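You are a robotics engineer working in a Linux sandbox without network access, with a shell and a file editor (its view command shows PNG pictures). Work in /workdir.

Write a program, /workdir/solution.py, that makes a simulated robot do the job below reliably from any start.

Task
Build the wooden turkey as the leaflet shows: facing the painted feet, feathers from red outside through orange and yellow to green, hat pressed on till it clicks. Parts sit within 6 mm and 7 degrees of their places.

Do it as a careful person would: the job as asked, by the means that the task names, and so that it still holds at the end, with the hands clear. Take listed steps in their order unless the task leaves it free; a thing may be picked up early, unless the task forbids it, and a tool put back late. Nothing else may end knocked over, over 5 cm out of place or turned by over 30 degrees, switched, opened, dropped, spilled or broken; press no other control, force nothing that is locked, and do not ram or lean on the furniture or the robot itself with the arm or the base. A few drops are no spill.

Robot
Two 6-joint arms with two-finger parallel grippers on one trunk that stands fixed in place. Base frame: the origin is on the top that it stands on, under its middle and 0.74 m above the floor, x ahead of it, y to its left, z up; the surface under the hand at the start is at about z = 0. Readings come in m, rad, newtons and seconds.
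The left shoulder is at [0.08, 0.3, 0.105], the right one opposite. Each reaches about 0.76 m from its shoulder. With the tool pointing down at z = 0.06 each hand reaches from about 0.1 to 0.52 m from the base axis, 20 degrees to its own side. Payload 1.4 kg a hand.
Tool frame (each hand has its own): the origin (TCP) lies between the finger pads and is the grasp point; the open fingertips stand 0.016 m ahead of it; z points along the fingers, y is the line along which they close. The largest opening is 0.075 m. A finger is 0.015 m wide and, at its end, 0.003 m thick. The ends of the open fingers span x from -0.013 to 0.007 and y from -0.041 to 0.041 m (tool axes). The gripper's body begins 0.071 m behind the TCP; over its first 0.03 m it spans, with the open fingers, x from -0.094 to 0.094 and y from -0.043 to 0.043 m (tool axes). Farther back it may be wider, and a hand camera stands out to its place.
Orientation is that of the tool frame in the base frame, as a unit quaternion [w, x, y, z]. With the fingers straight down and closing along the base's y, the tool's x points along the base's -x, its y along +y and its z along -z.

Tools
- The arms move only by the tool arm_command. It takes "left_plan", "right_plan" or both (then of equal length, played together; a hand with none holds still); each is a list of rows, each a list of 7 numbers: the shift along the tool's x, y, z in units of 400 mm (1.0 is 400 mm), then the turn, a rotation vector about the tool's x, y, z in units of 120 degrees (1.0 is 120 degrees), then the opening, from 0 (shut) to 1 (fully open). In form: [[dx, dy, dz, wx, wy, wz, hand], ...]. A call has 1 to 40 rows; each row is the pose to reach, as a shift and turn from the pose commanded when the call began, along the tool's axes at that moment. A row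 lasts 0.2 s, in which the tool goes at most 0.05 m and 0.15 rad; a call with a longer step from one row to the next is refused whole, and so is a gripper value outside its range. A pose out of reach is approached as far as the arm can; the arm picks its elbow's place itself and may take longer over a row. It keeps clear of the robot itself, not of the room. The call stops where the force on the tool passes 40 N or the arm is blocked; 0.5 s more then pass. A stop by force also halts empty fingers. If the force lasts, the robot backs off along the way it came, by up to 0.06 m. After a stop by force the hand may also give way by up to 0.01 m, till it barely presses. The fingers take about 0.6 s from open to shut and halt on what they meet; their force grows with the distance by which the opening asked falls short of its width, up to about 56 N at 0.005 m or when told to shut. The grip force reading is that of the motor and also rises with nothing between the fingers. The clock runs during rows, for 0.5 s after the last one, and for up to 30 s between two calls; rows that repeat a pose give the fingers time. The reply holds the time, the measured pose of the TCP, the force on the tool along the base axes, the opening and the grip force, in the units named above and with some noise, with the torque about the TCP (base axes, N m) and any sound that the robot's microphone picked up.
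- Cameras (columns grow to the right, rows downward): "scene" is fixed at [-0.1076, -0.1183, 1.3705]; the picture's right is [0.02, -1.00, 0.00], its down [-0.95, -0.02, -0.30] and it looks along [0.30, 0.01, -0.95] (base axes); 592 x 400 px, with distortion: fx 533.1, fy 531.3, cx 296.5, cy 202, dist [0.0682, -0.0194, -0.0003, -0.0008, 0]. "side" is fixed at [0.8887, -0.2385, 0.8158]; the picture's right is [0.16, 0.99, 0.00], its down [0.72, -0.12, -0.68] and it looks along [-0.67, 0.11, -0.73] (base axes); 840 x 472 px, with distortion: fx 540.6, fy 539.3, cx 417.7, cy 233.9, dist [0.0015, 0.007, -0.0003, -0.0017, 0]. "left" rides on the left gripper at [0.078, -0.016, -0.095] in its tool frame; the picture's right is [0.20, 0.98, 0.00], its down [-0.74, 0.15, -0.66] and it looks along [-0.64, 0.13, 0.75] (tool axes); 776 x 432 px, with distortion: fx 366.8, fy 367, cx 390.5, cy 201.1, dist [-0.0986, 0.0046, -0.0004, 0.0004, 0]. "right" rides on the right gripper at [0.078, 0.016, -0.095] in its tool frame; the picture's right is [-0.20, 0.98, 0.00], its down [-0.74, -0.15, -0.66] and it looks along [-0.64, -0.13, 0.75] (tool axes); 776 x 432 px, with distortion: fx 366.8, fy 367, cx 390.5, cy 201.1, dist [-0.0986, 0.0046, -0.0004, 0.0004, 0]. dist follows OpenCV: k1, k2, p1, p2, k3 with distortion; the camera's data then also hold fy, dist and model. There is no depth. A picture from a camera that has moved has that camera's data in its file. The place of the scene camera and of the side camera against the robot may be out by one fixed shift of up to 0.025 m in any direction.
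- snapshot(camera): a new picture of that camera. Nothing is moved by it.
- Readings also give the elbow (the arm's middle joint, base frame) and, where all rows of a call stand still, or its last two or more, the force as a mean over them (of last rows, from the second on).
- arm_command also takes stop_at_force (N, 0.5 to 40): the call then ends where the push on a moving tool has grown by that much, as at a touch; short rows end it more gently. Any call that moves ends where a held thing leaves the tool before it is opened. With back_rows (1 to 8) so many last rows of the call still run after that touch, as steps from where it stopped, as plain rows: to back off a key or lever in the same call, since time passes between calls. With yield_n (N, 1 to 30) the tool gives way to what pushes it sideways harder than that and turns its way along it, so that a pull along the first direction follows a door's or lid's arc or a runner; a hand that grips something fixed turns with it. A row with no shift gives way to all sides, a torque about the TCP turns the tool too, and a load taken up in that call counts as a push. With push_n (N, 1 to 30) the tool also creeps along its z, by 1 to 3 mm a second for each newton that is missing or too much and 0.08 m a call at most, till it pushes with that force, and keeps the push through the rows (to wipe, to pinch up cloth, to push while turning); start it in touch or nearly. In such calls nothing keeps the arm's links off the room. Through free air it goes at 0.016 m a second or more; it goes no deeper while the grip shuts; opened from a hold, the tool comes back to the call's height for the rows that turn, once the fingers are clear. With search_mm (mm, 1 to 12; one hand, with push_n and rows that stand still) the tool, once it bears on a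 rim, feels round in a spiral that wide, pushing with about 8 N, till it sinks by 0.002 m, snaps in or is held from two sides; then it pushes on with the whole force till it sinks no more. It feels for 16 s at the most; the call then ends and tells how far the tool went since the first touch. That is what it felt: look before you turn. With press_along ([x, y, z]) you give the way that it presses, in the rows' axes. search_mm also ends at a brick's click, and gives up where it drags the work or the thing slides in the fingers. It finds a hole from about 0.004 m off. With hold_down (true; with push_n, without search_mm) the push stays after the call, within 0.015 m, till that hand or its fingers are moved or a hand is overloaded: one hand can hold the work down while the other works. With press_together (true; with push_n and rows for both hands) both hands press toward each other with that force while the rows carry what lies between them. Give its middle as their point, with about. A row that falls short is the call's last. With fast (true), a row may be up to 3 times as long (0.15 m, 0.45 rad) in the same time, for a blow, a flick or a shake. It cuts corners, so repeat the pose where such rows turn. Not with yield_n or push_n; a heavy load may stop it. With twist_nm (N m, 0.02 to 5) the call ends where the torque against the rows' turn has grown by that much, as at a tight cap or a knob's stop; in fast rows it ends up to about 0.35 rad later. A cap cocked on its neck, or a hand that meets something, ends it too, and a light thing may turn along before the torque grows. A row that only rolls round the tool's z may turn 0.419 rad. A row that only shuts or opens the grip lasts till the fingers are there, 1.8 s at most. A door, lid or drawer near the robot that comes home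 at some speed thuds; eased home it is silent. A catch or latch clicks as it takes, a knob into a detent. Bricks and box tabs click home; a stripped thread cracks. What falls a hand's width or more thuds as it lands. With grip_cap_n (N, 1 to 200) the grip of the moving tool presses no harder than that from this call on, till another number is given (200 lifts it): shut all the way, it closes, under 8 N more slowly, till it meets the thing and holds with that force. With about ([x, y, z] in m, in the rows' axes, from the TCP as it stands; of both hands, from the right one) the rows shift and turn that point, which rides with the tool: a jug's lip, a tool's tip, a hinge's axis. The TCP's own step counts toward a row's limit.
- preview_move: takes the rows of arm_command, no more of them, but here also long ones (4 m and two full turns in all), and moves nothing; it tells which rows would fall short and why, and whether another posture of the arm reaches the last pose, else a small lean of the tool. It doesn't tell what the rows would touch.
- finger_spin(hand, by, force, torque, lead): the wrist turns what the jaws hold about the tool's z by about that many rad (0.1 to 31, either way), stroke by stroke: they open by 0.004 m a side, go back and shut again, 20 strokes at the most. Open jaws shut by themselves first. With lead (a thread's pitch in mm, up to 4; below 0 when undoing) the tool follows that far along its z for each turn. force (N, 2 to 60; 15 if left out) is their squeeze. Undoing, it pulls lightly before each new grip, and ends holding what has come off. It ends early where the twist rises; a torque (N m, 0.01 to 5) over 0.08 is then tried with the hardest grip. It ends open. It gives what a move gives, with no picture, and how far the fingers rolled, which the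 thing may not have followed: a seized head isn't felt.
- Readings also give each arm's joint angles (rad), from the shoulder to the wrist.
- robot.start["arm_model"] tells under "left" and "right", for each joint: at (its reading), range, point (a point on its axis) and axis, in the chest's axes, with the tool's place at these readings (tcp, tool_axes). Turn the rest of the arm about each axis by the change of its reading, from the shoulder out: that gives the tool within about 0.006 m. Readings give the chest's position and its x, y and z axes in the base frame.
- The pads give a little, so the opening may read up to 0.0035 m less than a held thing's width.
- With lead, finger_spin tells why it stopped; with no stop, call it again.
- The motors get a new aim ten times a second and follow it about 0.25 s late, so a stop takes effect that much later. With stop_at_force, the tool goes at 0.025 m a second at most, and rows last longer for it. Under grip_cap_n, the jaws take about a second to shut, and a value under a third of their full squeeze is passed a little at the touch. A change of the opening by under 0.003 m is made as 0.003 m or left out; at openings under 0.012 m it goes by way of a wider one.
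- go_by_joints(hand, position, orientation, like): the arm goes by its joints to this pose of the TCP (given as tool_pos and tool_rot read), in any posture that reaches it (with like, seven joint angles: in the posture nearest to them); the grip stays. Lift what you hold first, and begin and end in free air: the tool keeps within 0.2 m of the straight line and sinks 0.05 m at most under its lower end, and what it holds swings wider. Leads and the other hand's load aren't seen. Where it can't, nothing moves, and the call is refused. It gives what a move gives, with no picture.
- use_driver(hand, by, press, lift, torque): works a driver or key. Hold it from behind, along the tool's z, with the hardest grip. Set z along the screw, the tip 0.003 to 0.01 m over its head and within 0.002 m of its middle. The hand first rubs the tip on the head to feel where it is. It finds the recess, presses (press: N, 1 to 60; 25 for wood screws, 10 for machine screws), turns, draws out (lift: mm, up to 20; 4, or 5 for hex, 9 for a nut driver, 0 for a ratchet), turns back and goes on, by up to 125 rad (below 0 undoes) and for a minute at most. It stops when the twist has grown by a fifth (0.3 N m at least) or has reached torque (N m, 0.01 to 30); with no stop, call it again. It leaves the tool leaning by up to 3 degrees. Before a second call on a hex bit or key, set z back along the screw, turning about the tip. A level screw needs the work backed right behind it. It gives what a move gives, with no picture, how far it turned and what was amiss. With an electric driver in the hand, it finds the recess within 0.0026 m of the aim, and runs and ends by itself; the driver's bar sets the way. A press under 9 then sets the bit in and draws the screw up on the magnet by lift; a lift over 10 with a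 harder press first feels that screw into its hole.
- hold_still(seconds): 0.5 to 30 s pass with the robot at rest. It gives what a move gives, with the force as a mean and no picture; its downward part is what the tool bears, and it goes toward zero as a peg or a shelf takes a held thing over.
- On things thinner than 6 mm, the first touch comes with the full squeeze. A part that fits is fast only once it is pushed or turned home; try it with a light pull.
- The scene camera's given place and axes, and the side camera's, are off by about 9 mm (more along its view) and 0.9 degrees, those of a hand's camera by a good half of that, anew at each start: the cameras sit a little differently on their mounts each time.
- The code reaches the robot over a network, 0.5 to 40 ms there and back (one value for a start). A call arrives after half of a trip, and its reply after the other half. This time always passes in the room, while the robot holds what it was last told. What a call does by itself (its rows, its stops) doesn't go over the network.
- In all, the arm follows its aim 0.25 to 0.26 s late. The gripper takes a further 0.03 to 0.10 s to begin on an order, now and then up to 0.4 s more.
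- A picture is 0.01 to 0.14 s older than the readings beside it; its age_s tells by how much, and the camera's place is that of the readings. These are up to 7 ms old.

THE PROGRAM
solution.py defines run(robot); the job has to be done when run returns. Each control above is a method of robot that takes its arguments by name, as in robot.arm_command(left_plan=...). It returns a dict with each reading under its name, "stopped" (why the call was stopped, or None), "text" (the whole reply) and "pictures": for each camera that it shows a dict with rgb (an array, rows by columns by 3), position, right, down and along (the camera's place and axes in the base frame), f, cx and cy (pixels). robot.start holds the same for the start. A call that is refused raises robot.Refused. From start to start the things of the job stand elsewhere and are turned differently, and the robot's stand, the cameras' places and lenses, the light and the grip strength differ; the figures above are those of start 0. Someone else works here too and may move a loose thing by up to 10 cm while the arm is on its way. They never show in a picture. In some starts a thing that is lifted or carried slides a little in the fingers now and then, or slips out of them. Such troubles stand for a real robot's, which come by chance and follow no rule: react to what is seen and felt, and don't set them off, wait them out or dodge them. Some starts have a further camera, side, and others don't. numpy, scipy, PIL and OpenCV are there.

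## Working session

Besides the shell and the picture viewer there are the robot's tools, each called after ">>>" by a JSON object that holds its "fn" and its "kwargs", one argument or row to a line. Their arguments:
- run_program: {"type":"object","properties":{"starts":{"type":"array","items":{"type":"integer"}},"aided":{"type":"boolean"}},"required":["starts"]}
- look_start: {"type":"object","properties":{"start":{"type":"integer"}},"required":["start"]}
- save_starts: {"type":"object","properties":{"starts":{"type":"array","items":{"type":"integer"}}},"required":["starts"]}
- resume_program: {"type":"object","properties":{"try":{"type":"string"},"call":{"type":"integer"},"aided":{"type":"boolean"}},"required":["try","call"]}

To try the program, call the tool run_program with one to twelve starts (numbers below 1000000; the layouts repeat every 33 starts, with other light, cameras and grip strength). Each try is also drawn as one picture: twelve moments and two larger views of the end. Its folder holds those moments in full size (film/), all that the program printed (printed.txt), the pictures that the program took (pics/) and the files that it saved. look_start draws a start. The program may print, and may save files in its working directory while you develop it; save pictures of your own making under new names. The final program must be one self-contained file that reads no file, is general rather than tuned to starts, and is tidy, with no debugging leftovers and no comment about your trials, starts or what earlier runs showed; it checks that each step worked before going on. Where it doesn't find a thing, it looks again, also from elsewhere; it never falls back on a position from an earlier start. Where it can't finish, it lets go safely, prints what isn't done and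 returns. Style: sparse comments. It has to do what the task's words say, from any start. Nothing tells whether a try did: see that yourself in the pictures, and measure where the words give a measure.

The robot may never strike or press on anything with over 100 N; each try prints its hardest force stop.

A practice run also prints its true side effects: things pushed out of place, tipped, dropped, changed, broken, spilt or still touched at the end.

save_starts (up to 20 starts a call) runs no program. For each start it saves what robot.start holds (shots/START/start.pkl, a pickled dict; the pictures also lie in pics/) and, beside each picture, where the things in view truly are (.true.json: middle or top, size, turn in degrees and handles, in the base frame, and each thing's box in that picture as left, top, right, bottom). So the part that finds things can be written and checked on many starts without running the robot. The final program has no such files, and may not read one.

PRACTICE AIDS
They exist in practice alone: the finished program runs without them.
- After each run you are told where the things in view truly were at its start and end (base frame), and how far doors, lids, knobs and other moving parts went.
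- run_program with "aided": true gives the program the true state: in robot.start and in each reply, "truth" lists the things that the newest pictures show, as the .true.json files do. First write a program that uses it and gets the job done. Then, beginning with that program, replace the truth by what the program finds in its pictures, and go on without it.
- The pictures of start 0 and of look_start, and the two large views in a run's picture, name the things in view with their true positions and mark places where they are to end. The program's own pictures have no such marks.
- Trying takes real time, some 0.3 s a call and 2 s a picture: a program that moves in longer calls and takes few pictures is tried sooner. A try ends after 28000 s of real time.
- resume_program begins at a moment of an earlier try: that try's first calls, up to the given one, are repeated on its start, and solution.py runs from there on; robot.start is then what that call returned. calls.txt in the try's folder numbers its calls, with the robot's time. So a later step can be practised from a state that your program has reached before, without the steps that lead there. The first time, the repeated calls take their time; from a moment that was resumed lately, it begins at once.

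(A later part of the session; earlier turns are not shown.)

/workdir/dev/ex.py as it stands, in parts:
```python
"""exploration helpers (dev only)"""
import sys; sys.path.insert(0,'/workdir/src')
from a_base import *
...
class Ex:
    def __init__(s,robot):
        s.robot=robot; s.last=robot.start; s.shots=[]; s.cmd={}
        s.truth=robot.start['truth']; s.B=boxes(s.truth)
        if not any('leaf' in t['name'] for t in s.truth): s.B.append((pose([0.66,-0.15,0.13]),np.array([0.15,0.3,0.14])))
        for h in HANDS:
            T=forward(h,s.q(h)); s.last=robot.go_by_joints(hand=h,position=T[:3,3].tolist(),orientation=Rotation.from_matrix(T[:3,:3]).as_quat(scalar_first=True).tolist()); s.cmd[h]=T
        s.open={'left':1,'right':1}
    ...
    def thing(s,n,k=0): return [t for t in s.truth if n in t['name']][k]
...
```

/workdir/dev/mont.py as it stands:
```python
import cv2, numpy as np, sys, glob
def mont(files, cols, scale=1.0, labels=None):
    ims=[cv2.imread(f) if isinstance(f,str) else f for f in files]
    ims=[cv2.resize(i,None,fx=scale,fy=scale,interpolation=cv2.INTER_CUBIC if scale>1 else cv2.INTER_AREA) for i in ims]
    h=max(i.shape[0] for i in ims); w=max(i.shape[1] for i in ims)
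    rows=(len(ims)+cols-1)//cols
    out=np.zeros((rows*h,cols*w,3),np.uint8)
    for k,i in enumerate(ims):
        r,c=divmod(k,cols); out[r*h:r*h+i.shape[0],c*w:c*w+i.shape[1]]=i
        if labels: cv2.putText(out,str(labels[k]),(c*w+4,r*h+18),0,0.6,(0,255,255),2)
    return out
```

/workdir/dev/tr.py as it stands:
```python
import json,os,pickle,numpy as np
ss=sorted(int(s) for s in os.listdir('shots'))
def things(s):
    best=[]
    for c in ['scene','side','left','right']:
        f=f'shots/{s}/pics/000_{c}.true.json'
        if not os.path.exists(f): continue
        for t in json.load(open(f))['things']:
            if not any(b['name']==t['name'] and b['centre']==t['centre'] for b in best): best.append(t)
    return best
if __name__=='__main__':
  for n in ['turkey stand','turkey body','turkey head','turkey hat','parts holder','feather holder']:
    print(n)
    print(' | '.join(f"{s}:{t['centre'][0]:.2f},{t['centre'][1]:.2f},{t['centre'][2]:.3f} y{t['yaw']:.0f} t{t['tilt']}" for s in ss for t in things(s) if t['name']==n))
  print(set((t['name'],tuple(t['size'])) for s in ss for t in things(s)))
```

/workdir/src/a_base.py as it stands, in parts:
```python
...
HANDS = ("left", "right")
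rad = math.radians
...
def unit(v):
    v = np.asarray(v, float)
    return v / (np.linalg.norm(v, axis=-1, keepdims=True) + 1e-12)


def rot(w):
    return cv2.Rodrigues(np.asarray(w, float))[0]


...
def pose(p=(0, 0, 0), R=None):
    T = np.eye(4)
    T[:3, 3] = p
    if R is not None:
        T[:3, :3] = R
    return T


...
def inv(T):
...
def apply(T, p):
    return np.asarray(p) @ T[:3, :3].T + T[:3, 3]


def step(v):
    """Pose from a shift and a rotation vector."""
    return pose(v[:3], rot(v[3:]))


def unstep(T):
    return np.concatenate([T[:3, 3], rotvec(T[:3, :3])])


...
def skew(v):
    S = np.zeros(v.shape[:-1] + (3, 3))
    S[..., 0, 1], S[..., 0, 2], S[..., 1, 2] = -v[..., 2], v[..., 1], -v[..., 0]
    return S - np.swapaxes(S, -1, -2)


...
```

View /workdir/dev/a.png

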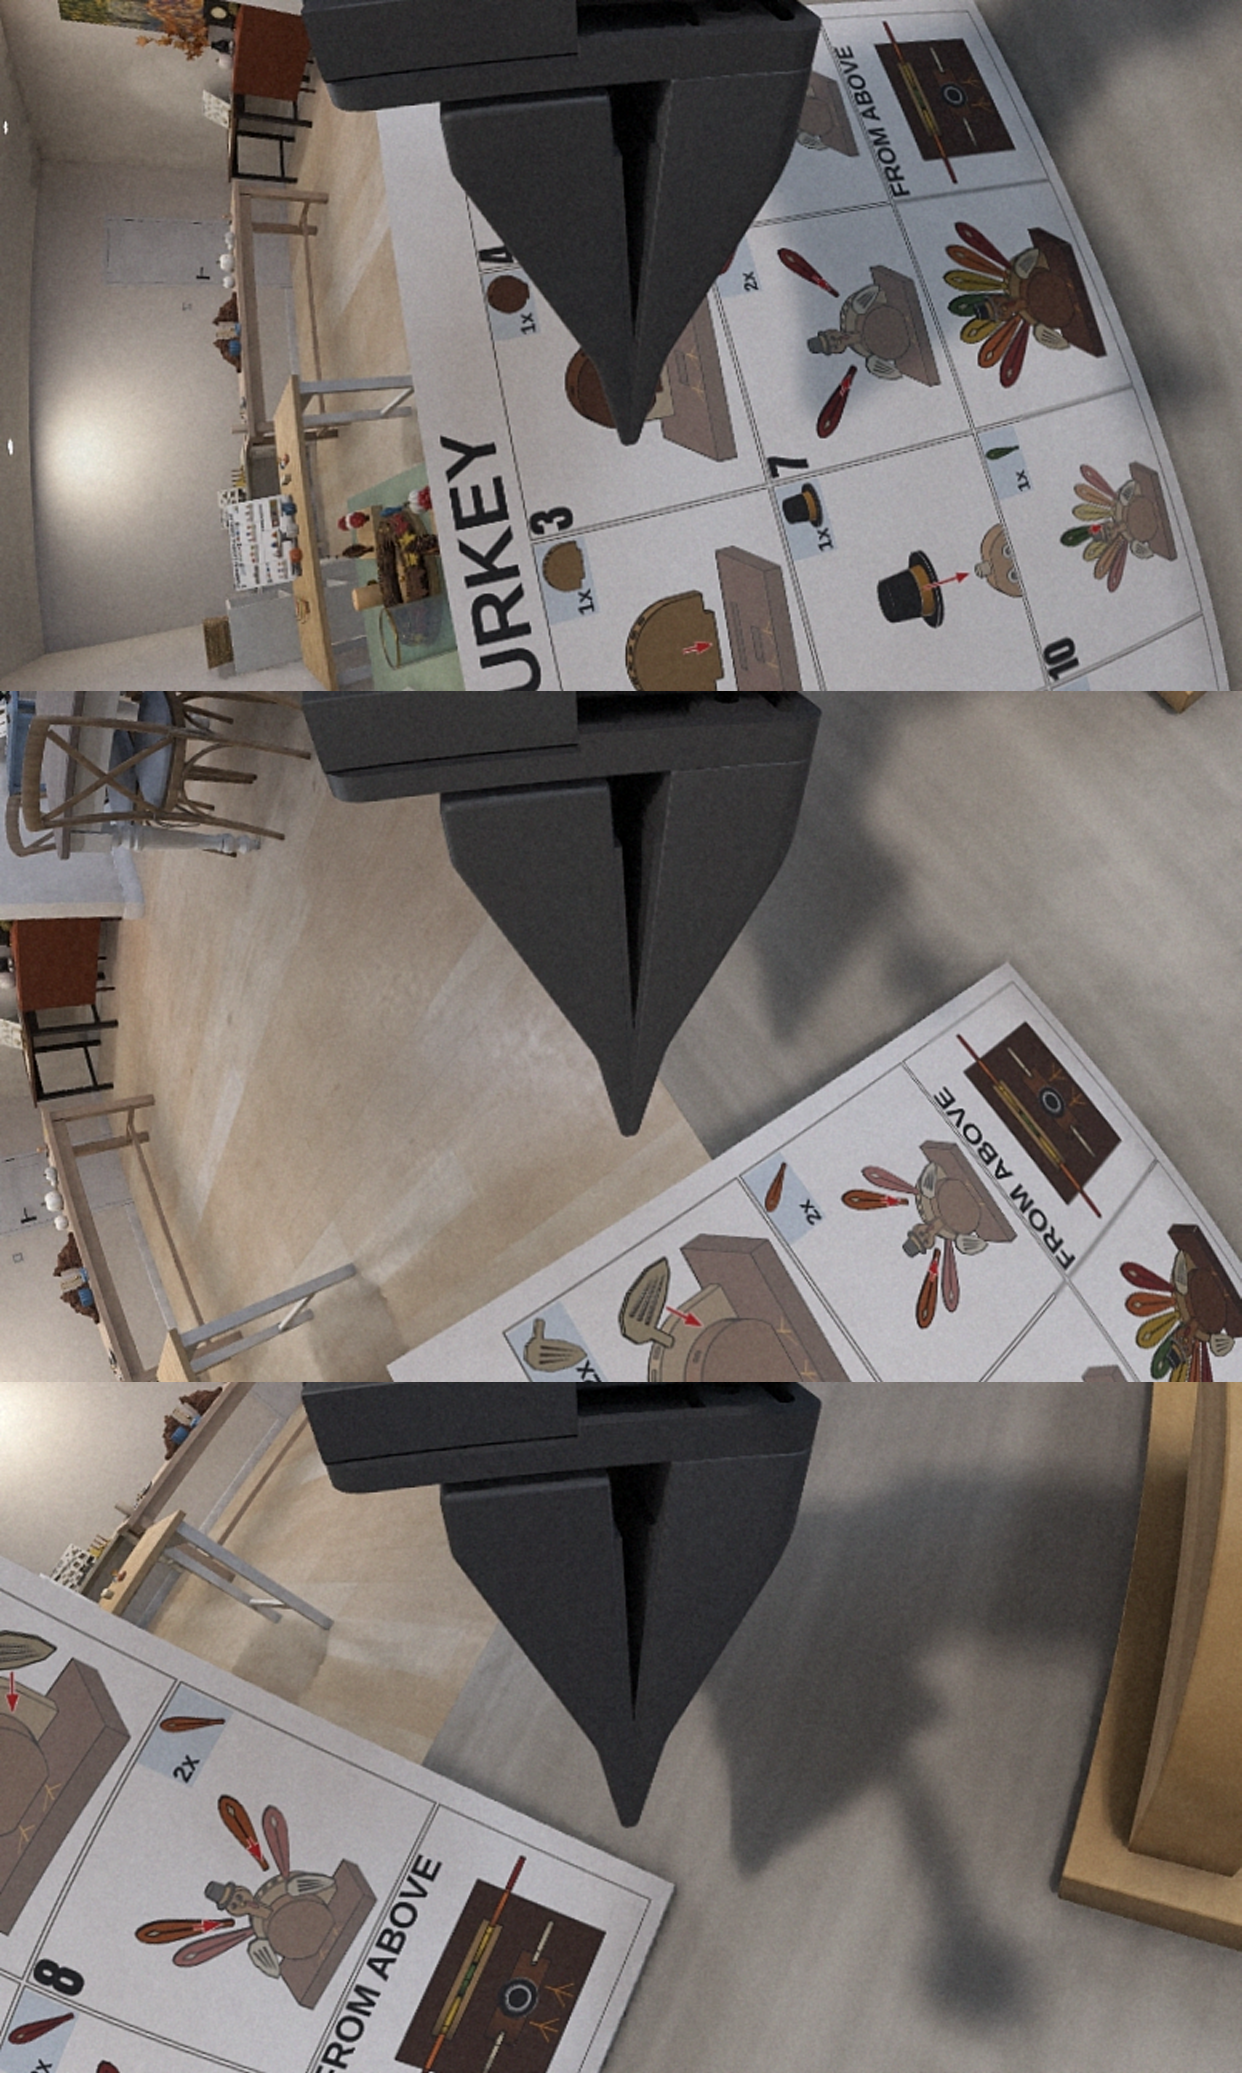

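View /workdir/dev/b.png

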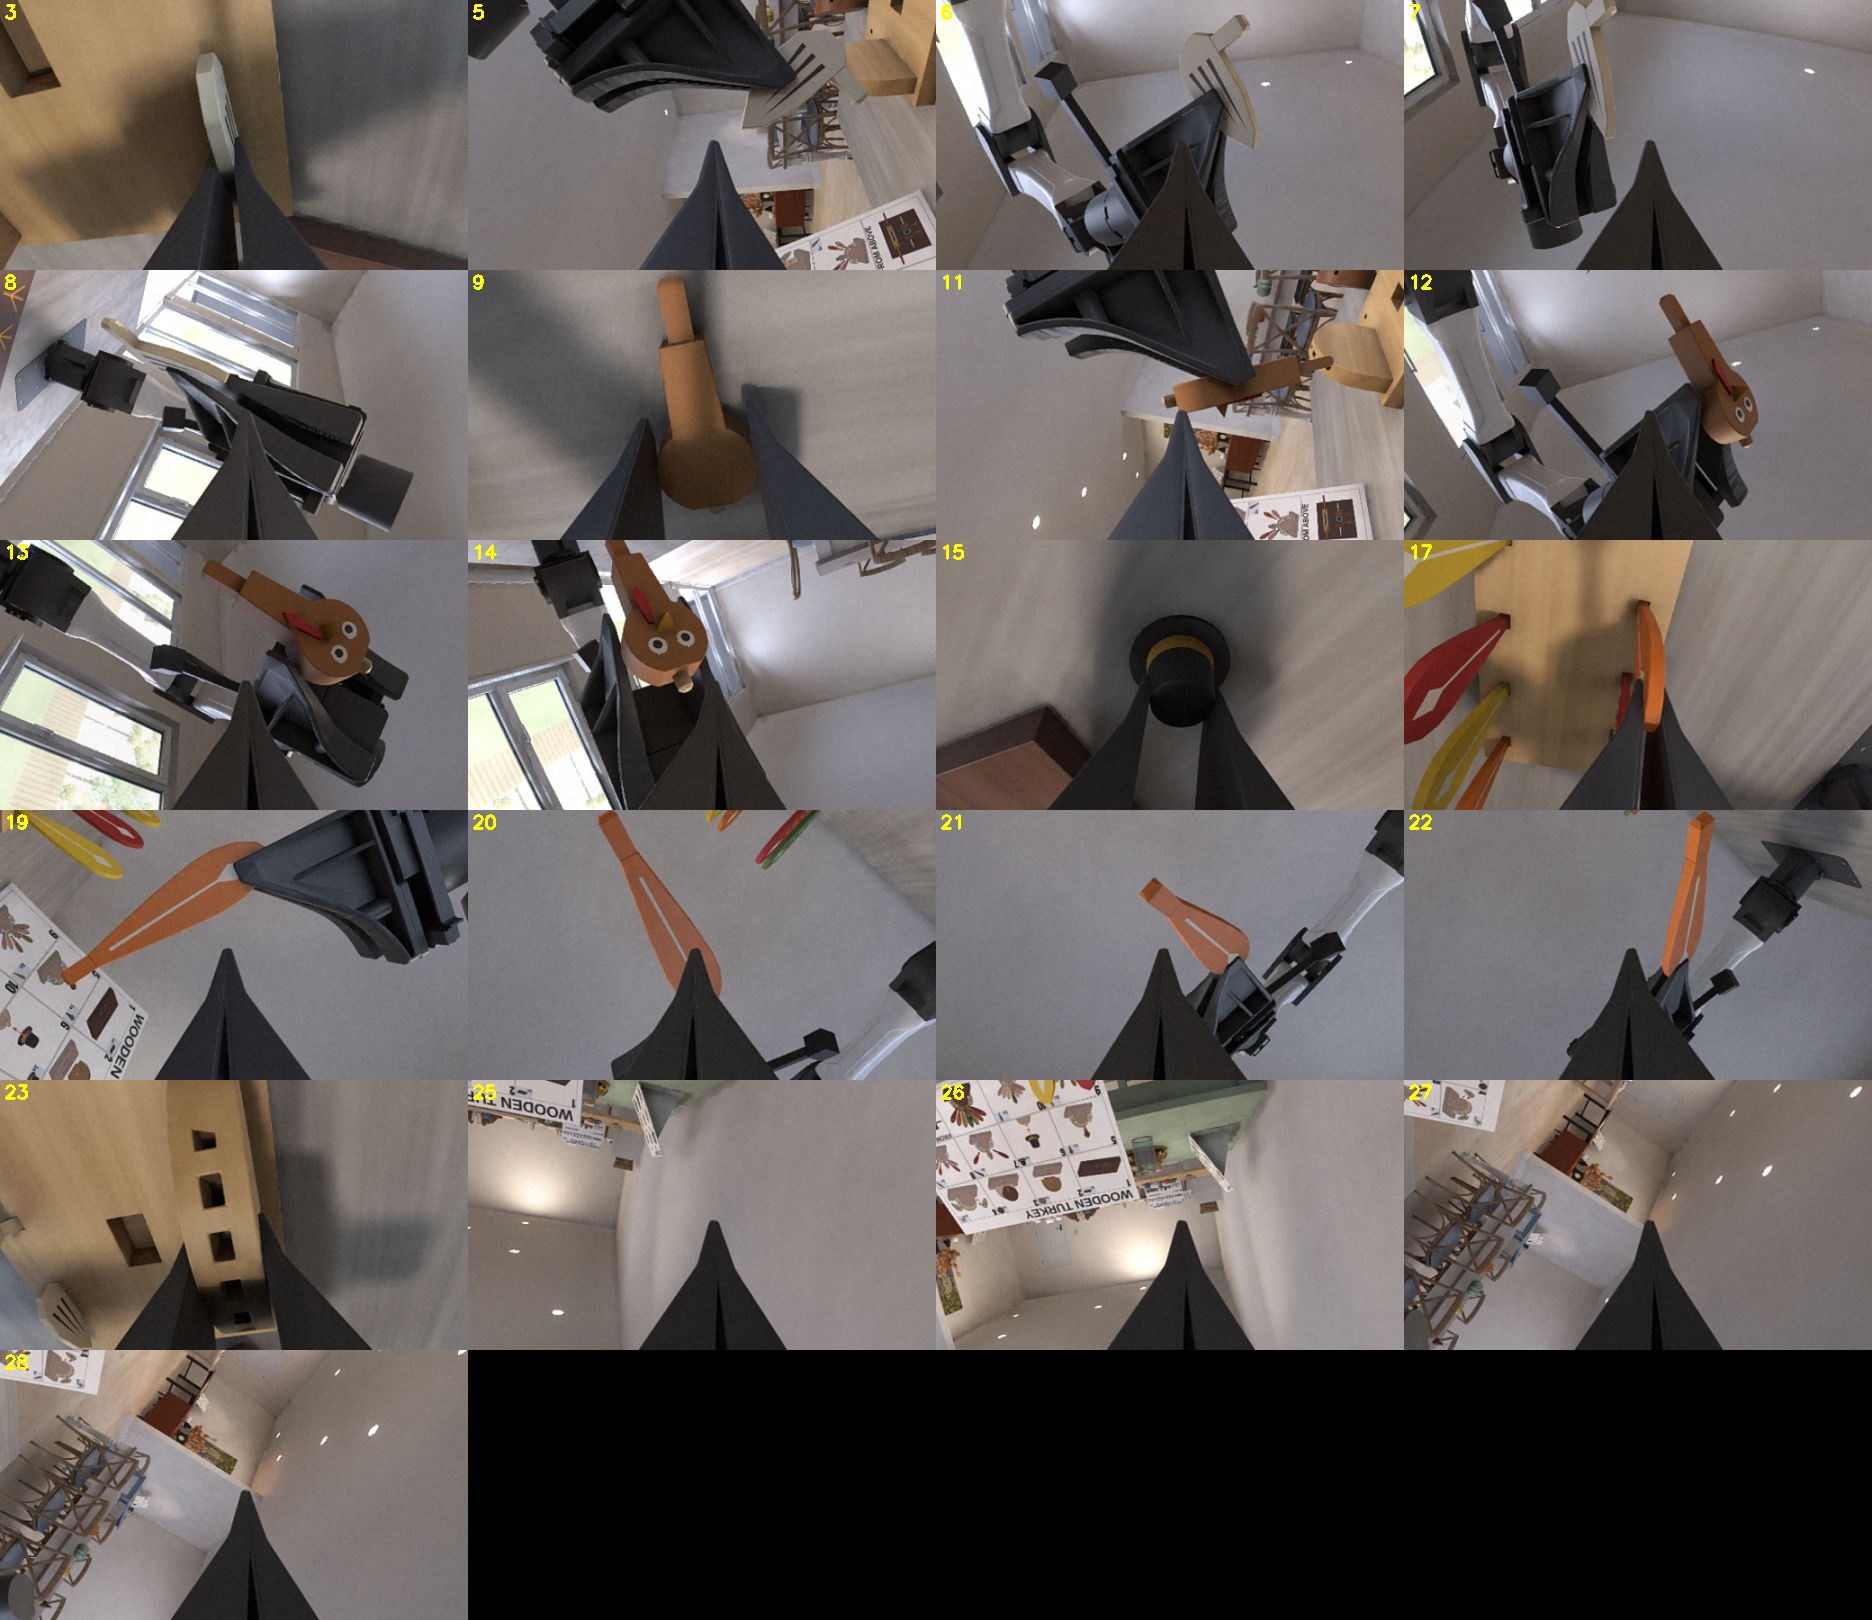

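```bash
cd /workdir
cat > src/b_shapes.py <<'E'
from a_base import *
from scipy.spatial import ConvexHull

# ---------------------------------------------------------------- shapes

PAINTS = ("grey", "black", "stand", "pine", "body", "head", "wing", "red", "orange", "yellow", "green")
SHARP, SMOOTH, MARK = range(3)


class Solid:
    """A convex piece of a thing."""

    def __init__(self, points, paint):
        hull = ConvexHull(points)
        self.corners = np.asarray(points, float)[hull.vertices]
        _, first, face = np.unique(hull.equations.round(5) + 0.0, axis=0, return_index=True, return_inverse=True)
        self.normals, self.offsets = hull.equations[first, :3], hull.equations[first, 3]
        self.paint = PAINTS.index(paint)
        self.middle = (self.corners.min(0) + self.corners.max(0)) / 2
        self.radius = np.linalg.norm(self.corners - self.middle, axis=1).max()
        self.edges = []
        for i, (simplex, others) in enumerate(zip(hull.simplices, hull.neighbors)):
            for k, j in enumerate(others):
                if j > i and face[i] != face[j]:
                    a, b = hull.points[np.delete(simplex, k)]
                    self.edges.append((a, b, face[i], face[j]))

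    def across(self, face, a, b):
        """The way from the edge a-b over the given face to its far side."""
        on = self.corners[np.abs(self.corners @ self.normals[face] + self.offsets[face]) < 2e-5]
        side = np.cross(self.normals[face], unit(b - a))
        reach = (on - a) @ side
        return side * reach[np.abs(reach).argmax()]


class Shape:
    """Convex solids with sample points on the edges that a camera can see."""

    def __init__(self):
        self.solids, self.rows = [], []

    def edge(self, a, b, n1, n2, w1, w2, kind, paint, tone=0):
        length = np.linalg.norm(b - a)
        count = max(1, round(length / 0.001))
        for s in (np.arange(count) + 0.5) / count:
            self.rows.append(np.concatenate([a + s * (b - a), (b - a) / count, n1, n2, w1, w2, [kind, paint, tone]]))

    def add(self, points, paint, seen=True):
        solid = Solid(np.asarray(points, float) / 1000, paint)
        self.solids.append(solid)
        for a, b, f1, f2 in solid.edges if seen else ():
            n1, n2 = solid.normals[f1], solid.normals[f2]
            self.edge(a, b, n1, n2, solid.across(f1, a, b), solid.across(f2, a, b),
                      SHARP if n1 @ n2 < 0.5 else SMOOTH, solid.paint)
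        return self

    def mark(self, T, outline, paint, tone, width=None):
        """A darker (tone -1) or lighter (+1) patch in the x-y plane of T."""
        points = apply(T, np.column_stack([np.asarray(outline) / 1000, np.zeros(len(outline))]))
        for a, b in zip(points, np.roll(points, -1, 0)):
            side = np.cross(T[:3, 2], unit(b - a))
            reach = (points - a) @ side
            reach = reach[np.abs(reach).argmax()]
            inward = side * (reach if width is None else math.copysign(width / 1000, reach))
            self.edge(a, b, T[:3, 2], T[:3, 2], inward, inward, MARK, PAINTS.index(paint), tone)
        return self

    def done(self):
        rows = np.array(self.rows).reshape(-1, 21)
        self.points, self.tangent, self.n1, self.n2, self.w1, self.w2 = np.split(rows[:, :18], 6, axis=1)
        self.kind, self.paint, self.tone = rows[:, 18:].astype(int).T
        self.rank = np.arange(len(rows)) * 0.6180339887 % 1
        self.corners = np.concatenate([s.corners for s in self.solids])
        self.middle = (self.corners.min(0) + self.corners.max(0)) / 2
        self.half = (self.corners.max(0) - self.corners.min(0)) / 2
        del self.rows
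        return self


def box(x, y, z):
    return [(a, b, c) for a in x for b in y for c in z]


def plate(outline, thickness):
    return [(x, y, z) for x, z in outline for y in (-thickness / 2, thickness / 2)]


def mirrored(half):
    return list(half) + [(-x, z) for x, z in half[::-1] if x]


def arc(radius, height, start, end, count):
    return [(radius * math.sin(a), height + radius * math.cos(a)) for a in np.radians(np.linspace(start, end, count))]


def drum(*rings, count=32):
    turns = np.linspace(0, 2 * math.pi, count, endpoint=False)
    return [(r * math.cos(a), r * math.sin(a), z) for r, z in rings for a in turns]


def tenon(width, depth, length, chamfer):
    w, d = width / 2, depth / 2
    return box((-w, w), (-d, d), (0, chamfer - length)) + box((chamfer - w, w - chamfer), (chamfer - d, d - chamfer), [-length])


def oblong(width, depth):
    return mirrored([(width / 2, -depth / 2), (width / 2, depth / 2)])


def stroke(a, b, width_a, width_b):
    a, b = np.array(a, float), np.array(b, float)
    n = unit([a[1] - b[1], b[0] - a[0]]) / 2
    return [a + n * width_a, b + n * width_b, b - n * width_b, a - n * width_a]


def at(x, y, z, lean=0):
    """A frame at a place in mm, leaning by so many degrees toward +x."""
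    return pose(np.array([x, y, z]) / 1000, rot(Y * rad(lean)))


def face(y):
    """The frame of a plate's face: its x and y are the plate's x and z."""
    return pose([0, y / 1000, 0], np.column_stack([X, Z, Y * np.sign(y)]))
E
cat > src/d_vision.py <<'E'
from b_shapes import *

# ---------------------------------------------------------------- pictures

# Per paint: log(R/G), log(G/B) against the table's grey, spread along and across that colour, log brightness, its spread.
COLOURS = np.array([
    [0.00, 0.00, 0.09, 0.04, -0.1, 0.6],
    [-0.04, -0.08, 0.09, 0.06, -1.0, 0.35],
    [0.27, 0.10, 0.10, 0.05, -0.5, 0.5],
    [0.18, 0.45, 0.11, 0.05, 0.0, 0.5],
    [0.45, 0.33, 0.13, 0.07, -0.5, 0.5],
    [0.42, 0.50, 0.13, 0.07, -0.1, 0.5],
    [0.00, 0.12, 0.08, 0.04, 0.2, 0.4],
    [0.95, -0.12, 0.25, 0.12, -0.5, 0.5],
    [0.58, 0.75, 0.20, 0.09, -0.1, 0.5],
    [0.10, 1.00, 0.25, 0.08, -0.1, 0.5],
    [-0.30, 0.42, 0.12, 0.10, -0.4, 0.5]])
LIGHT = len(PAINTS)


def colour_table():
    u, v, light = np.meshgrid(np.linspace(-0.8, 1.8, 105), np.linspace(-0.6, 2.0, 105), np.linspace(-2, 1, 16), indexing="ij")
    odds = []
    for cu, cv, along, across, level, spread in COLOURS:
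        d = unit([cu, cv]) if math.hypot(cu, cv) > 0.15 else unit([0.6, 0.8])
        a, b = (u - cu) * d[0] + (v - cv) * d[1], (v - cv) * d[0] - (u - cu) * d[1]
        odds.append((1 + ((a / along) ** 2 + (b / across) ** 2 + ((light - level) / spread) ** 2) / 6) ** -4.5)
    odds = np.array(odds).reshape(len(COLOURS), -1)
    return (odds / (0.35 * odds.sum(0) + 0.65 * odds.max(0) + 0.002)).astype(np.float32)


COLOUR_TABLE = colour_table()


class View:
    """One picture, with its lens and maps of how well each pixel fits each paint."""

    def __init__(self, name, picture, balance):
        self.name = name
        self.rgb = picture["rgb"].astype(np.float32)
        self.height, self.width = self.rgb.shape[:2]
        self.f = np.array([picture["f"], picture.get("fy", picture["f"])])
        self.centre = np.array([picture["cx"], picture["cy"]])
        self.dist = np.asarray(picture.get("dist", np.zeros(5)), float)
        axes = np.column_stack([picture["right"], picture["down"], picture["along"]])
        self.given = pose(picture["position"], Rotation.from_matrix(axes).as_matrix())
        log = np.log(cv2.GaussianBlur(self.rgb, (0, 0), 0.7) + 10)
        u, v, light = log[..., 0] - log[..., 1], log[..., 1] - log[..., 2], log.mean(-1)
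        plain = ((np.hypot(u - 0.05, v - 0.05) < 0.17) & (light > 4.3))[::4, ::4]
        if plain.sum() > 200:
            balance += plain.mean() * np.array([np.median(m[::4, ::4][plain]) for m in (u, v, light)] + [1])
        u0, v0, light0 = balance[:3] / balance[3]
        cells = [np.clip(np.rint((m - low) / size), 0, top).astype(np.int32)
                 for m, low, size, top in ((u, u0 - 0.8, 0.025, 104), (v, v0 - 0.6, 0.025, 104), (light, light0 - 2, 0.2, 15))]
        self.cell = (cells[0] * 105 + cells[1]) * 16 + cells[2]
        self.light = light
        self.cache = {}

    def layer(self, index, blur=0):
        if (index, blur) not in self.cache:
            if blur:
                self.cache[index, blur] = cv2.GaussianBlur(self.layer(index), (0, 0), blur)
            else:
                self.cache[index, blur] = self.light * 2.5 if index == LIGHT else COLOUR_TABLE[index][self.cell]
        return self.cache[index, blur]

    def bend(self, xy):
        k1, k2, p1, p2, k3 = self.dist
        x, y = xy[..., 0], xy[..., 1]
        r2 = np.minimum(x * x + y * y, 2.5)
        g = 1 + r2 * (k1 + r2 * (k2 + r2 * k3))
        return np.stack([x * g + 2 * p1 * x * y + p2 * (r2 + 2 * x * x), y * g + 2 * p2 * x * y + p1 * (r2 + 2 * y * y)], -1)

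    def pixel(self, points):
        return self.bend(points[..., :2] / np.maximum(points[..., 2:], 1e-3)) * self.f + self.centre

    def ray(self, pixels):
        goal = (np.asarray(pixels, float) - self.centre) / self.f
        xy = goal.copy()
        for _ in range(14):
            xy += goal - self.bend(xy)
        return np.concatenate([xy, np.ones(xy.shape[:-1] + (1,))], -1)

    def inside(self, pixels, border=3):
        return ((pixels >= border) & (pixels <= [self.width - 1 - border, self.height - 1 - border])).all(-1)

    @staticmethod
    def read(image, pixels):
        flat = pixels.reshape(len(pixels), -1, 2).astype(np.float32)
        out = cv2.remap(image, flat, None, cv2.INTER_LINEAR, borderMode=cv2.BORDER_REPLICATE)
        return out.reshape(pixels.shape[:-1] + image.shape[2:])


def cast(rays, scene):
    """For rays from the camera (z = 1): depth and paint of the first solid hit. scene lists (shape, pose in the camera)."""
    depth, paint = np.full(len(rays), np.inf), np.full(len(rays), -1)
    dirs = unit(rays)
    for shape, T in scene:
        for solid in shape.solids:
            c = T[:3, :3] @ solid.middle + T[:3, 3]
            near = np.flatnonzero(c @ c - np.maximum(dirs @ c, 0) ** 2 < solid.radius ** 2)
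            if not len(near):
                continue
            normals = solid.normals @ T[:3, :3].T
            slope = rays[near] @ normals.T
            t = (normals @ T[:3, 3] - solid.offsets) / np.where(np.abs(slope) < 1e-9, 1e-9, slope)
            enter = np.where(slope < 0, t, -np.inf).max(1)
            hit = (enter < np.where(slope >= 0, t, np.inf).min(1)) & (enter > 0) & (enter < depth[near])
            depth[near[hit]], paint[near[hit]] = enter[hit], solid.paint
    return depth, paint


class Outline:
    """The edge samples of one shape that a view should show."""

    def __init__(self, view, shape, T, scene, spacing=4.0, margin=0):
        self.view, self.shape = view, shape
        eye = inv(T)[:3, 3]
        sight = unit(eye - shape.points)
        front1, front2 = (shape.n1 * sight).sum(1), (shape.n2 * sight).sum(1)
        rim = (front1 > 0) != (front2 > 0)
        P = apply(T, shape.points)
        px = view.pixel(P)
        along = view.pixel(P + shape.tangent @ T[:3, :3].T) - px
        keep = rim | ((front1 > 0) & (shape.kind == SHARP)) | ((front1 > 0.2) & (shape.kind == MARK))
        keep &= (P[:, 2] > 0.02) & view.inside(px, 3 - margin) & (shape.rank * spacing < np.linalg.norm(along, axis=1))
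        i = np.flatnonzero(keep)
        P, px, rim, kind = P[i], px[i], rim[i], shape.kind[i]
        normal = unit(along[i][:, ::-1] * [1, -1])
        w1, w2 = (((view.pixel(P + w[i] @ T[:3, :3].T) - px) * normal).sum(1) for w in (shape.w1, shape.w2))
        normal *= np.where(np.where(front1[i] > front2[i], w1, w2) > 0, -1, 1)[:, None]
        wide = np.minimum(np.abs(w1), np.abs(w2))
        keep = rim | (wide > np.where(kind == MARK, 2.0, 3.5))
        slack = 0.0015 + 4 * P[:, 2] / view.f[0]
        own = cast(P / P[:, 2:], scene)[0]
        depth, behind = cast(view.ray(np.concatenate([px + 2.5 * normal, px - 2.5 * normal])), scene)
        outer, inner = depth.reshape(2, -1)
        keep &= (own > P[:, 2] - 0.0006) & (outer > P[:, 2] - 2 * slack) & (inner > P[:, 2] - 3 * slack)
        same = behind[:len(i)] == shape.paint[i]
        keep &= ~(same & (kind != MARK) & (np.abs(outer - P[:, 2]) < slack) & (rim | (wide < 5)))
        i = i[keep]
        self.index, self.points, self.tangent = i, shape.points[i], unit(shape.tangent[i])
        self.normal, self.wide = normal[keep], np.where(kind == MARK, wide, 99)[keep]
        self.vague = (kind != MARK)[keep] & (same | ~rim)[keep]
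        self.layer = np.where(self.vague | (kind[keep] == MARK), LIGHT, shape.paint[i])
        self.sign = np.where(kind[keep] == MARK, shape.tone[i], 1)
        self.weight = np.where(self.vague, 0.3, 1.0)

    def __len__(self):
        return len(self.index)

    def pixels(self, T):
        return self.view.pixel(apply(T, self.points))

    def contrast(self, pixels, reach, blur=0, rows=slice(None)):
        """How much each sample's two sides differ as they should, for pixels of shape (samples, ..., 2)."""
        out = np.zeros(pixels.shape[:-1], np.float32)
        layers, lift = self.layer[rows], (-1,) + (1,) * (pixels.ndim - 2)
        offset = (self.normal[rows] * reach).reshape(lift + (2,))
        for layer in np.unique(layers):
            k = layers == layer
            image = self.view.layer(layer, blur)
            out[k] = self.view.read(image, pixels[k] - offset[k]) - self.view.read(image, pixels[k] + offset[k])
        out = np.where(self.vague[rows].reshape(lift), np.abs(out), out * self.sign[rows].reshape(lift))
        return np.clip(out, -0.5, 1) * self.view.inside(pixels, 1)

    def measure(self, T, spread):
        """Find each sample's edge along its normal. Keeps the rays of what was found, and a weight for each."""
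        view = self.view
        reach = int(2 * spread + 3)
        steps = np.arange(-reach, reach + 0.1, 0.5)
        px = self.pixels(T)
        line = px[:, None] + steps[:, None] * self.normal[:, None]
        side = (self.normal[:, ::-1] * [1, -1])[:, None]
        rgb = sum(view.read(view.rgb, line + s * side) for s in (-2, -1, 0, 1, 2)) / 5
        rgb = cv2.blur(rgb, (2, 1), anchor=(0, 0))
        slope = rgb[:, 2:-1] - rgb[:, :-3]
        mean = cv2.blur(rgb, (13, 1))[:, 1:-2]
        shade = (slope * unit(mean)).sum(-1)
        strength = np.sqrt(np.maximum(3 * (slope ** 2).sum(-1) - 2.5 * shade ** 2, 0))
        steps, line = steps[1:-2] + 0.25, line[:, 1:-2] + 0.25 * self.normal[:, None]
        peak = np.zeros(strength.shape, bool)
        peak[:, 1:-1] = (strength[:, 1:-1] >= strength[:, :-2]) & (strength[:, 1:-1] > strength[:, 2:])
        crisp = np.minimum(strength / (0.1 * mean.mean(-1) + 3), 1.5)
        quality = peak * crisp * np.clip(0.1 + 1.5 * self.contrast(line, 1.8), 0, 1)
        best = np.clip((quality * np.exp(-0.5 * (steps / spread) ** 2)).argmax(1), 1, len(steps) - 2)
        k = np.arange(len(best))
        a, b, c = (strength[k, best + d] for d in (-1, 0, 1))
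        shift = steps[best] + 0.5 * np.clip((a - c) / (2 * (a - 2 * b + c) - 1e-6), -0.5, 0.5)
        self.found = view.ray(px + shift[:, None] * self.normal)
        self.quality = np.clip((quality[k, best] - 0.1) * 2, 0, 1) * view.inside(px)

    def residuals(self, T):
        """Distances in pixels from the found edges, and their derivatives by a step of T in the shape's own axes."""
        P, R = apply(T, self.points), T[:3, :3]
        plane = np.cross(P, self.tangent @ R.T)
        plane /= np.linalg.norm(plane[:, :2], axis=1, keepdims=True) + 1e-12
        plane *= np.sign((plane[:, :2] * self.normal).sum(1))[:, None] * self.view.f[0]
        pull = plane @ R / P[:, 2:]
        return (plane * self.found).sum(1), np.hstack([pull, np.cross(self.points, pull)])

    def motion(self, T):
        """Derivatives of the samples' pixels by a step of T, shape (samples, 2, 6)."""
        base = self.pixels(T)
        return np.stack([(self.pixels(T @ step(d)) - base) / 1e-5 for d in np.eye(6) * 1e-5], -1)

    def support(self, T):
        """The share of the samples that lie on an edge of the right kind."""
        self.measure(T, 1.2)
        near = (np.abs(self.residuals(T)[0]) < 1.2) & (self.quality > 0.2)
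        return float((near * self.weight).sum() / (self.weight.sum() + 1e-9))


def search(outlines, poses, modes, rng, width=1.0):
    """Best fit of outlines whose poses vary together: modes[k] turns a standard normal vector into a step of poses[k]."""
    total = sum(len(o) for o in outlines)
    rows = [np.flatnonzero(rng.random(len(o)) < max(260 / total, 30 / len(o))) for o in outlines]
    base = [o.pixels(T)[r] for o, T, r in zip(outlines, poses, rows)]
    flow = [o.motion(T)[r] @ m for o, T, r, m in zip(outlines, poses, rows, modes)]
    across = np.concatenate([(f * o.normal[r][:, :, None]).sum(1) for o, r, f in zip(outlines, rows, flow)])
    _, sizes, axes = np.linalg.svd(across / math.sqrt(len(across)), full_matrices=False)
    count = min(int((sizes * width > 0.7).sum()), 8)
    if count == 0:
        return np.zeros(across.shape[1])
    sizes, axes = sizes[:count], axes[:count]
    flow = [(f @ axes.T).astype(np.float32) for f in flow]
    weight = sum(o.weight[r].sum() for o, r in zip(outlines, rows))
    crowd = rng.normal(size=(700, count)) * 1.3 * width
    crowd[0] = 0
    for reach in (12, 8, 5, 3.5, 2.5, 1.8, 1.8):
        if reach > max(2.0, sizes[0] * width):
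            continue
        score = -0.004 * (crowd ** 2).sum(1) / width ** 2
        for o, r, b, f in zip(outlines, rows, base, flow):
            if len(r):
                px = b[:, None] + np.swapaxes(f @ crowd.T.astype(np.float32), 1, 2)
                score += o.weight[r] @ o.contrast(px, reach, round(reach / 2) if reach > 2 else 0, r) / weight
        best = crowd[np.argsort(-score)[:24]]
        jitter = np.minimum(0.6 * reach / sizes, 0.7 * width) * rng.uniform(0.2, 1.2, (480, 1))
        crowd = np.concatenate([best, best[rng.integers(0, 24, 480) ** 2 // 24] + rng.normal(size=(480, count)) * jitter])
    return crowd[0] @ axes
E
cat > src/c_kit.py <<'E'
from b_shapes import *

G = dict(
    slot_t_y=38, slot_t_w=82, slot_t_d=16, slot_b_y=-20, slot_b_w=42, slot_b_d=26,
    tail_r=65, tail_c=35, tail_w=65, tail_a=19, tail_sw=11, tail_sd=8,
    body_r=50, body_c=42, body_tw=40, body_td=24, body_a=60, body_sw=11, body_sd=8, body_hw=11, body_hd=9,
)
def kit(g=G):
    S={}
    s=Shape().add(box((-100,100),(-80,80),(0,26)),'stand')
    S['stand']=s.done()
    S['rack']=Shape().add(box((-115,115),(-100,100),(0,26)),'pine').done()
    S['quiver']=Shape().add(box((-105,105),(-65,65),(0,22)),'pine').done()
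    S['tail']=Shape().add(plate([(65,0),(-65,0)]+arc(65,35,-90,90,41),24),'pine').done()
    a=math.degrees(math.acos(-42/50))
    S['body']=Shape().add(plate(arc(50,42,-a,a,61),36),'body').add(tenon(40,24,14,1),'body').done()
    S['hat']=Shape().add(drum((22,0),(22,3)),'black').add(drum((14,3),(12,30)),'black').done()
    S['head']=Shape().add(plate(arc(21,55,0,350,36),16),'head').add(plate(mirrored([(8,0),(12,45)]),16),'head').add(tenon(10,8,18,1),'head').done()
    S['wing']=Shape().add(plate([(-37,10),(-28,2),(0,2),(38,18),(0,33),(-28,30),(-37,20)],6),'wing').done()
    S['feather']=Shape().add(plate(mirrored([(5,0),(16,80),(16,100),(6,124)]),6),'orange').add(tenon(10,6,18,1),'orange').done()
    return S
E
cat > dev/fit.py <<'E'
import sys; sys.path.insert(0,'/workdir/src')
from d_vision import *
import c_kit, pickle, time
from mont import mont
np.set_printoptions(precision=2,suppress=True,linewidth=170)
rng=np.random.default_rng(0)
CAM={'left':step(np.array([0.078,-0.016,-0.095,-0.598,-0.489,1.304])),'right':step(np.array([0.078,0.016,-0.095,-0.5155,-0.634,1.689]))}
def adj(T):
    A=np.zeros((6,6)); R=T[:3,:3]; A[:3,:3]=A[3:,3:]=R; A[:3,3:]=skew(T[:3,3])@R; return A
def fingers(w):
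    s=Shape()
    for g in (-1,1):
        s.add([(x,g*(w*500+y),z) for x,y,z in [(-15,-3,20),(12,-3,20),(12,8,20),(-15,8,20),(15,-3,-75),(15,32,-60),(15,32,-75),(-95,-3,-75),(-95,20,-75)]],'black',False)
    s.add(box((-90,12),(-50,50),(-110,-70)),'black',False)
    return s.done()
def refine(outs,poses,modes,z,iters=(3,2,1.2,1.0)):
    """poses[k]@step(modes[k]@z), z ~ N(0,1)"""
    for spread in iters:
        for o,T,m in zip(outs,poses,modes): o.measure(T@step(m@z),spread)
        for it in range(3):
            H=np.eye(len(z)); b=-z.copy()
            for o,T,m in zip(outs,poses,modes):
                r,J=o.residuals(T@step(m@z)); J=J@m
                w=o.quality*o.weight/(1+(r/(0.5*spread))**2)**2/0.5**2
                H+=J.T@(J*w[:,None]); b+=J.T@(w*r)
            z=z+np.linalg.solve(H,b)
    return z
def draw(view,outs,poses,scale=2,crop=True):
    im=cv2.resize(view.rgb[...,::-1].astype(np.uint8),None,fx=scale,fy=scale,interpolation=cv2.INTER_CUBIC)
    for o,T in zip(outs,poses):
        px=(o.pixels(T)+0.5)*scale-0.5
        try: r=o.residuals(T)[0]; good=(np.abs(r)<1.2)&(o.quality>0.2)
        except Exception: good=np.ones(len(px),bool)
        for p,g,v in zip(px,good,o.vague): cv2.circle(im,tuple(np.rint(p*8).astype(int)),8,((255,255,0) if v else (0,255,0)) if g else (255,0,255),-1,cv2.LINE_AA,3)
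    return im
def rectify(view,T,x,y,ppm):
    """T: plane frame in camera. x,y ranges mm; returns image with y up and mm grid"""
    xs=np.arange(x[0],x[1],1/ppm); ys=np.arange(y[1],y[0],-1/ppm)
    P=np.stack([*np.meshgrid(xs,ys),np.zeros((len(ys),len(xs)))],-1)/1000
    im=cv2.remap(view.rgb,view.pixel(apply(T,P)).astype(np.float32),None,cv2.INTER_CUBIC)
    im=np.clip(im*1.5,0,255).astype(np.uint8)[...,::-1].copy(); g=im.copy()
    for a in range(int(math.ceil(x[0]/10))*10,int(x[1]),10):
        c=int((a-x[0])*ppm); g[:,c]=(255,255,0); cv2.putText(im,str(a),(c-8,12),0,0.35,(0,255,255),1); cv2.putText(g,str(a),(c-8,12),0,0.35,(0,255,255),1)
    for a in range(int(math.ceil(y[0]/10+0.01))*10,int(y[1]),10):
        c=int((y[1]-a)*ppm); g[c]=(255,255,0); cv2.putText(im,str(a),(0,c+4),0,0.35,(0,255,255),1); cv2.putText(g,str(a),(0,c+4),0,0.35,(0,255,255),1)
    return cv2.addWeighted(im,0.65,g,0.35,0)
NAMES={'turkey stand':'stand','tail block':'tail','turkey body':'body','turkey wing':'wing','turkey head':'head','turkey hat':'hat','feather holder':'quiver','parts holder':'rack'}
def truth_poses(truth,S):
    out=[]
    for t in truth:
        n=NAMES.get(t['name'],'feather' if 'feather' in t['name'] else None)
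        if n is None: continue
        R=rot(Z*rad(t['yaw']))
        if t['tilt']>30: R=R@rot(X*rad(t['tilt'] if t['tilt']<89 or n!='head' else -90))
        key=t['name'].split()[0] if n=='feather' and t['name'].split()[0] in S else n
        out.append((key,pose(t['centre'],R)@pose(-S[key].middle)))
    return out
E
cat > dev/t3.py <<'E'
from fit import *
S=c_kit.kit(); res={}
for run in ['005_start16','005_start4']:
  D=pickle.load(open(f'/workdir/runs/{run}/shots.pkl','rb')); things=truth_poses(D['truth'],S)
  bal={h:np.array([0.05,0.05,4.9,1])*0.01 for h in HANDS}; ims=[]
  for k,s in enumerate(D['shots']):
    t0=time.time()
    h=s['cam']; v=View(h,s['pic'],bal[h]); C=v.given
    use=[(n,T) for n,T in things if n in('stand','rack','quiver','tail') or (n=='body' and run=='005_start16') or n=='hat']
    fg=(fingers(s['last'][h+'_gripper_width']),inv(CAM[h]))
    for sg in (1,0.25):
        scene=[(S[n],inv(C)@T) for n,T in things]+[fg]
        o=[(Outline(v,S[n],inv(C)@T,scene),inv(C)@T) for n,T in use]; o=[a for a in o if len(a[0])>8]
        outs,poses=[a[0] for a in o],[a[1] for a in o]
        if not outs: break
        sig=np.diag([0.007]*3+[0.04]*3)*sg
        modes=[-adj(inv(T))@sig for T in poses]
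        z=search(outs,poses,modes,rng); z=refine(outs,poses,modes,z)
        C=C@inv(step(-sig@z))
    if not outs: continue
    poses=[T@step(m@z) for T,m in zip(poses,modes)]
    sup=[round(o.support(T),2) for o,T in zip(outs,poses)]
    d=unstep(inv(v.given)@C)
    print(k,h,d[:3]*1000,np.degrees(d[3:]),sup,[len(o) for o in outs],round(time.time()-t0,2))
    ims.append(draw(v,outs,poses,1)); res[run,k]=C
  cv2.imwrite(f'/workdir/dev/{run}.png',mont(ims[:12],3,0.85,list(range(30))))
pickle.dump(res,open('/workdir/dev/cams.pkl','wb'))
E
cd dev; python3 t3.py
```

```text
0 right [-9.54 -1.9  -0.9 ] [ 0.67  2.4  -1.39] [0.79, 0.64, 0.16, 0.96] [91, 118, 19, 157] 0.24
1 right [1.67 1.74 0.98] [-0.54  0.09 -1.64] [0.6, 0.43, 0.81] [121, 120, 78] 0.19
2 right [-3.65  3.64  0.17] [ 0.93  1.14 -1.4 ] [0.39, 0.95, 0.67] [97, 39, 112] 0.15
3 right [ 0.63 -7.65  2.65] [-0.62  1.97  2.92] [0.92, 0.83] [68, 35] 0.11
4 right [1.67 3.72 3.3 ] [-0.13  0.46 -2.14] [0.98, 0.48, 0.96, 0.59] [46, 100, 59, 73] 0.18
5 right [-4.23  2.43  0.33] [ 0.92  1.17 -1.1 ] [0.63, 0.95, 0.71] [98, 102, 132] 0.16
6 right [-2.85  9.29  5.26] [ 2.79 -0.49  1.05] [0.98, 0.62] [179, 113] 0.14
7 right [-4.61  7.19 -3.69] [ 1.11  1.33 -1.01] [0.79, 0.07, 1.0] [152, 56, 88] 0.18
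8 right [-4.1  -6.79  1.06] [-0.37  1.7  -1.17] [0.77, 0.98] [40, 102] 0.12
9 right [-1.67  2.17  1.93] [ 0.72  1.32 -1.01] [1.0, 0.32, 0.7] [55, 41, 139] 0.16
10 right [-3.4   2.75  4.59] [-0.16  1.02 -1.98] [0.72, 0.33, 0.83, 0.85, 0.98] [128, 59, 19, 46, 95] 0.19
11 right [-2.93  2.1  -0.49] [ 1.54  1.72 -1.01] [0.98, 0.99] [114, 158] 0.15
12 right [-3.66  4.75 -1.05] [ 1.58  1.27 -0.51] [0.73, 0.97] [146, 114] 0.15
13 right [0.29 1.18 2.82] [-0.46  1.05 -1.04] [0.93, 0.92] [162, 124] 0.16
14 right [-0.1  -7.49  0.19] [-1.55  0.24 -0.52] [0.85, 1.0] [55, 79] 0.12
15 right [ 0.33 -0.77  1.53] [-0.06  1.34 -1.37] [0.89, 0.88, 0.94] [21, 64, 53] 0.13
16 right [-7.57 -2.97 -0.39] [ 0.35  2.03 -1.08] [0.95, 0.08, 0.97] [161, 52, 144] 0.17
17 left [-9.42  2.26  6.33] [ 0.73  1.98 -0.29] [0.82, 0.96] [96, 111] 0.14
18 left [-2.09 -4.38 -3.8 ] [-0.38  0.29  0.93] [0.79, 0.16, 0.78] [227, 127, 65] 0.17
19 left [-6.49 -3.44 -1.74] [-1.16  0.76  0.11] [0.59, 0.46, 0.82, 0.94, 1.0, 0.81] [187, 58, 17, 131, 20, 67] 0.24
20 left [-5.1  -3.83 -3.03] [-0.49  0.43 -0.94] [0.92, 0.97, 0.98] [96, 137, 149] 0.19
21 left [-7.26  2.4   0.36] [-0.34  1.36  0.02] [0.89, 0.91, 0.97, 0.85] [52, 32, 133, 33] 0.18
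22 left [-5.47 -1.67 -2.47] [-0.92  0.57  0.81] [0.57, 0.78, 0.86, 1.0, 0.94, 1.0] [92, 28, 37, 57, 47, 31] 0.2
23 left [-2.89  0.37 -7.12] [-0.31  0.39 -1.15] [0.79] [125] 0.1
24 left [-2.19  1.31 -2.14] [-0.23 -0.6  -0.55] [1.0, 0.98] [27, 60] 0.1
25 left [-6.09 -1.03 -1.59] [-0.05  0.83 -1.34] [0.9] [196] 0.12
26 left [-5.14  3.76 -4.  ] [ 0.13 -0.52  0.38] [0.81, 0.84, 0.98, 0.96, 0.91] [59, 36, 33, 171, 71] 0.2
27 left [-4.87  3.53 -3.68] [ 0.18 -0.58  0.55] [0.8, 0.8, 0.99, 0.96, 0.97] [79, 36, 33, 165, 74] 0.2
0 right [-11.42  -9.82   3.07] [-3.87  0.28  1.27] [0.89] [170] 0.12
1 right [2.94 9.3  1.21] [0.53 2.05 0.53] [0.86, 0.94, 0.97, 0.97] [149, 18, 39, 46] 0.16
2 right [1.21 8.86 2.12] [ 1.32 -0.87  2.01] [0.86] [84] 0.08
3 right [-4.99  1.71 -0.86] [-1.62 -0.51  3.59] [0.83] [119] 0.09
4 right [-14.71   0.74   0.29] [-2.16 -0.86 -0.93] [0.89, 0.75] [116, 108] 0.15
5 right [-10.12  -1.39   6.96] [-1.8   1.64  1.25] [1.0, 0.97] [159, 57] 0.14
6 right [-11.93   5.85   9.83] [0.54 2.64 0.24] [0.92, 0.93, 1.0] [179, 34, 36] 0.16
7 right [-9.12  1.29  1.65] [0.98 0.69 2.64] [0.89, 0.46, 0.8] [185, 14, 108] 0.17
8 right [-4.55 -2.18 -0.35] [-2.05  1.13  1.76] [0.9, 0.97, 0.58] [170, 64, 128] 0.18
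9 right [-0.94 -2.53  6.72] [-2.04 -1.56 -1.91] [0.84, 0.91, 0.94] [205, 50, 52] 0.2
```

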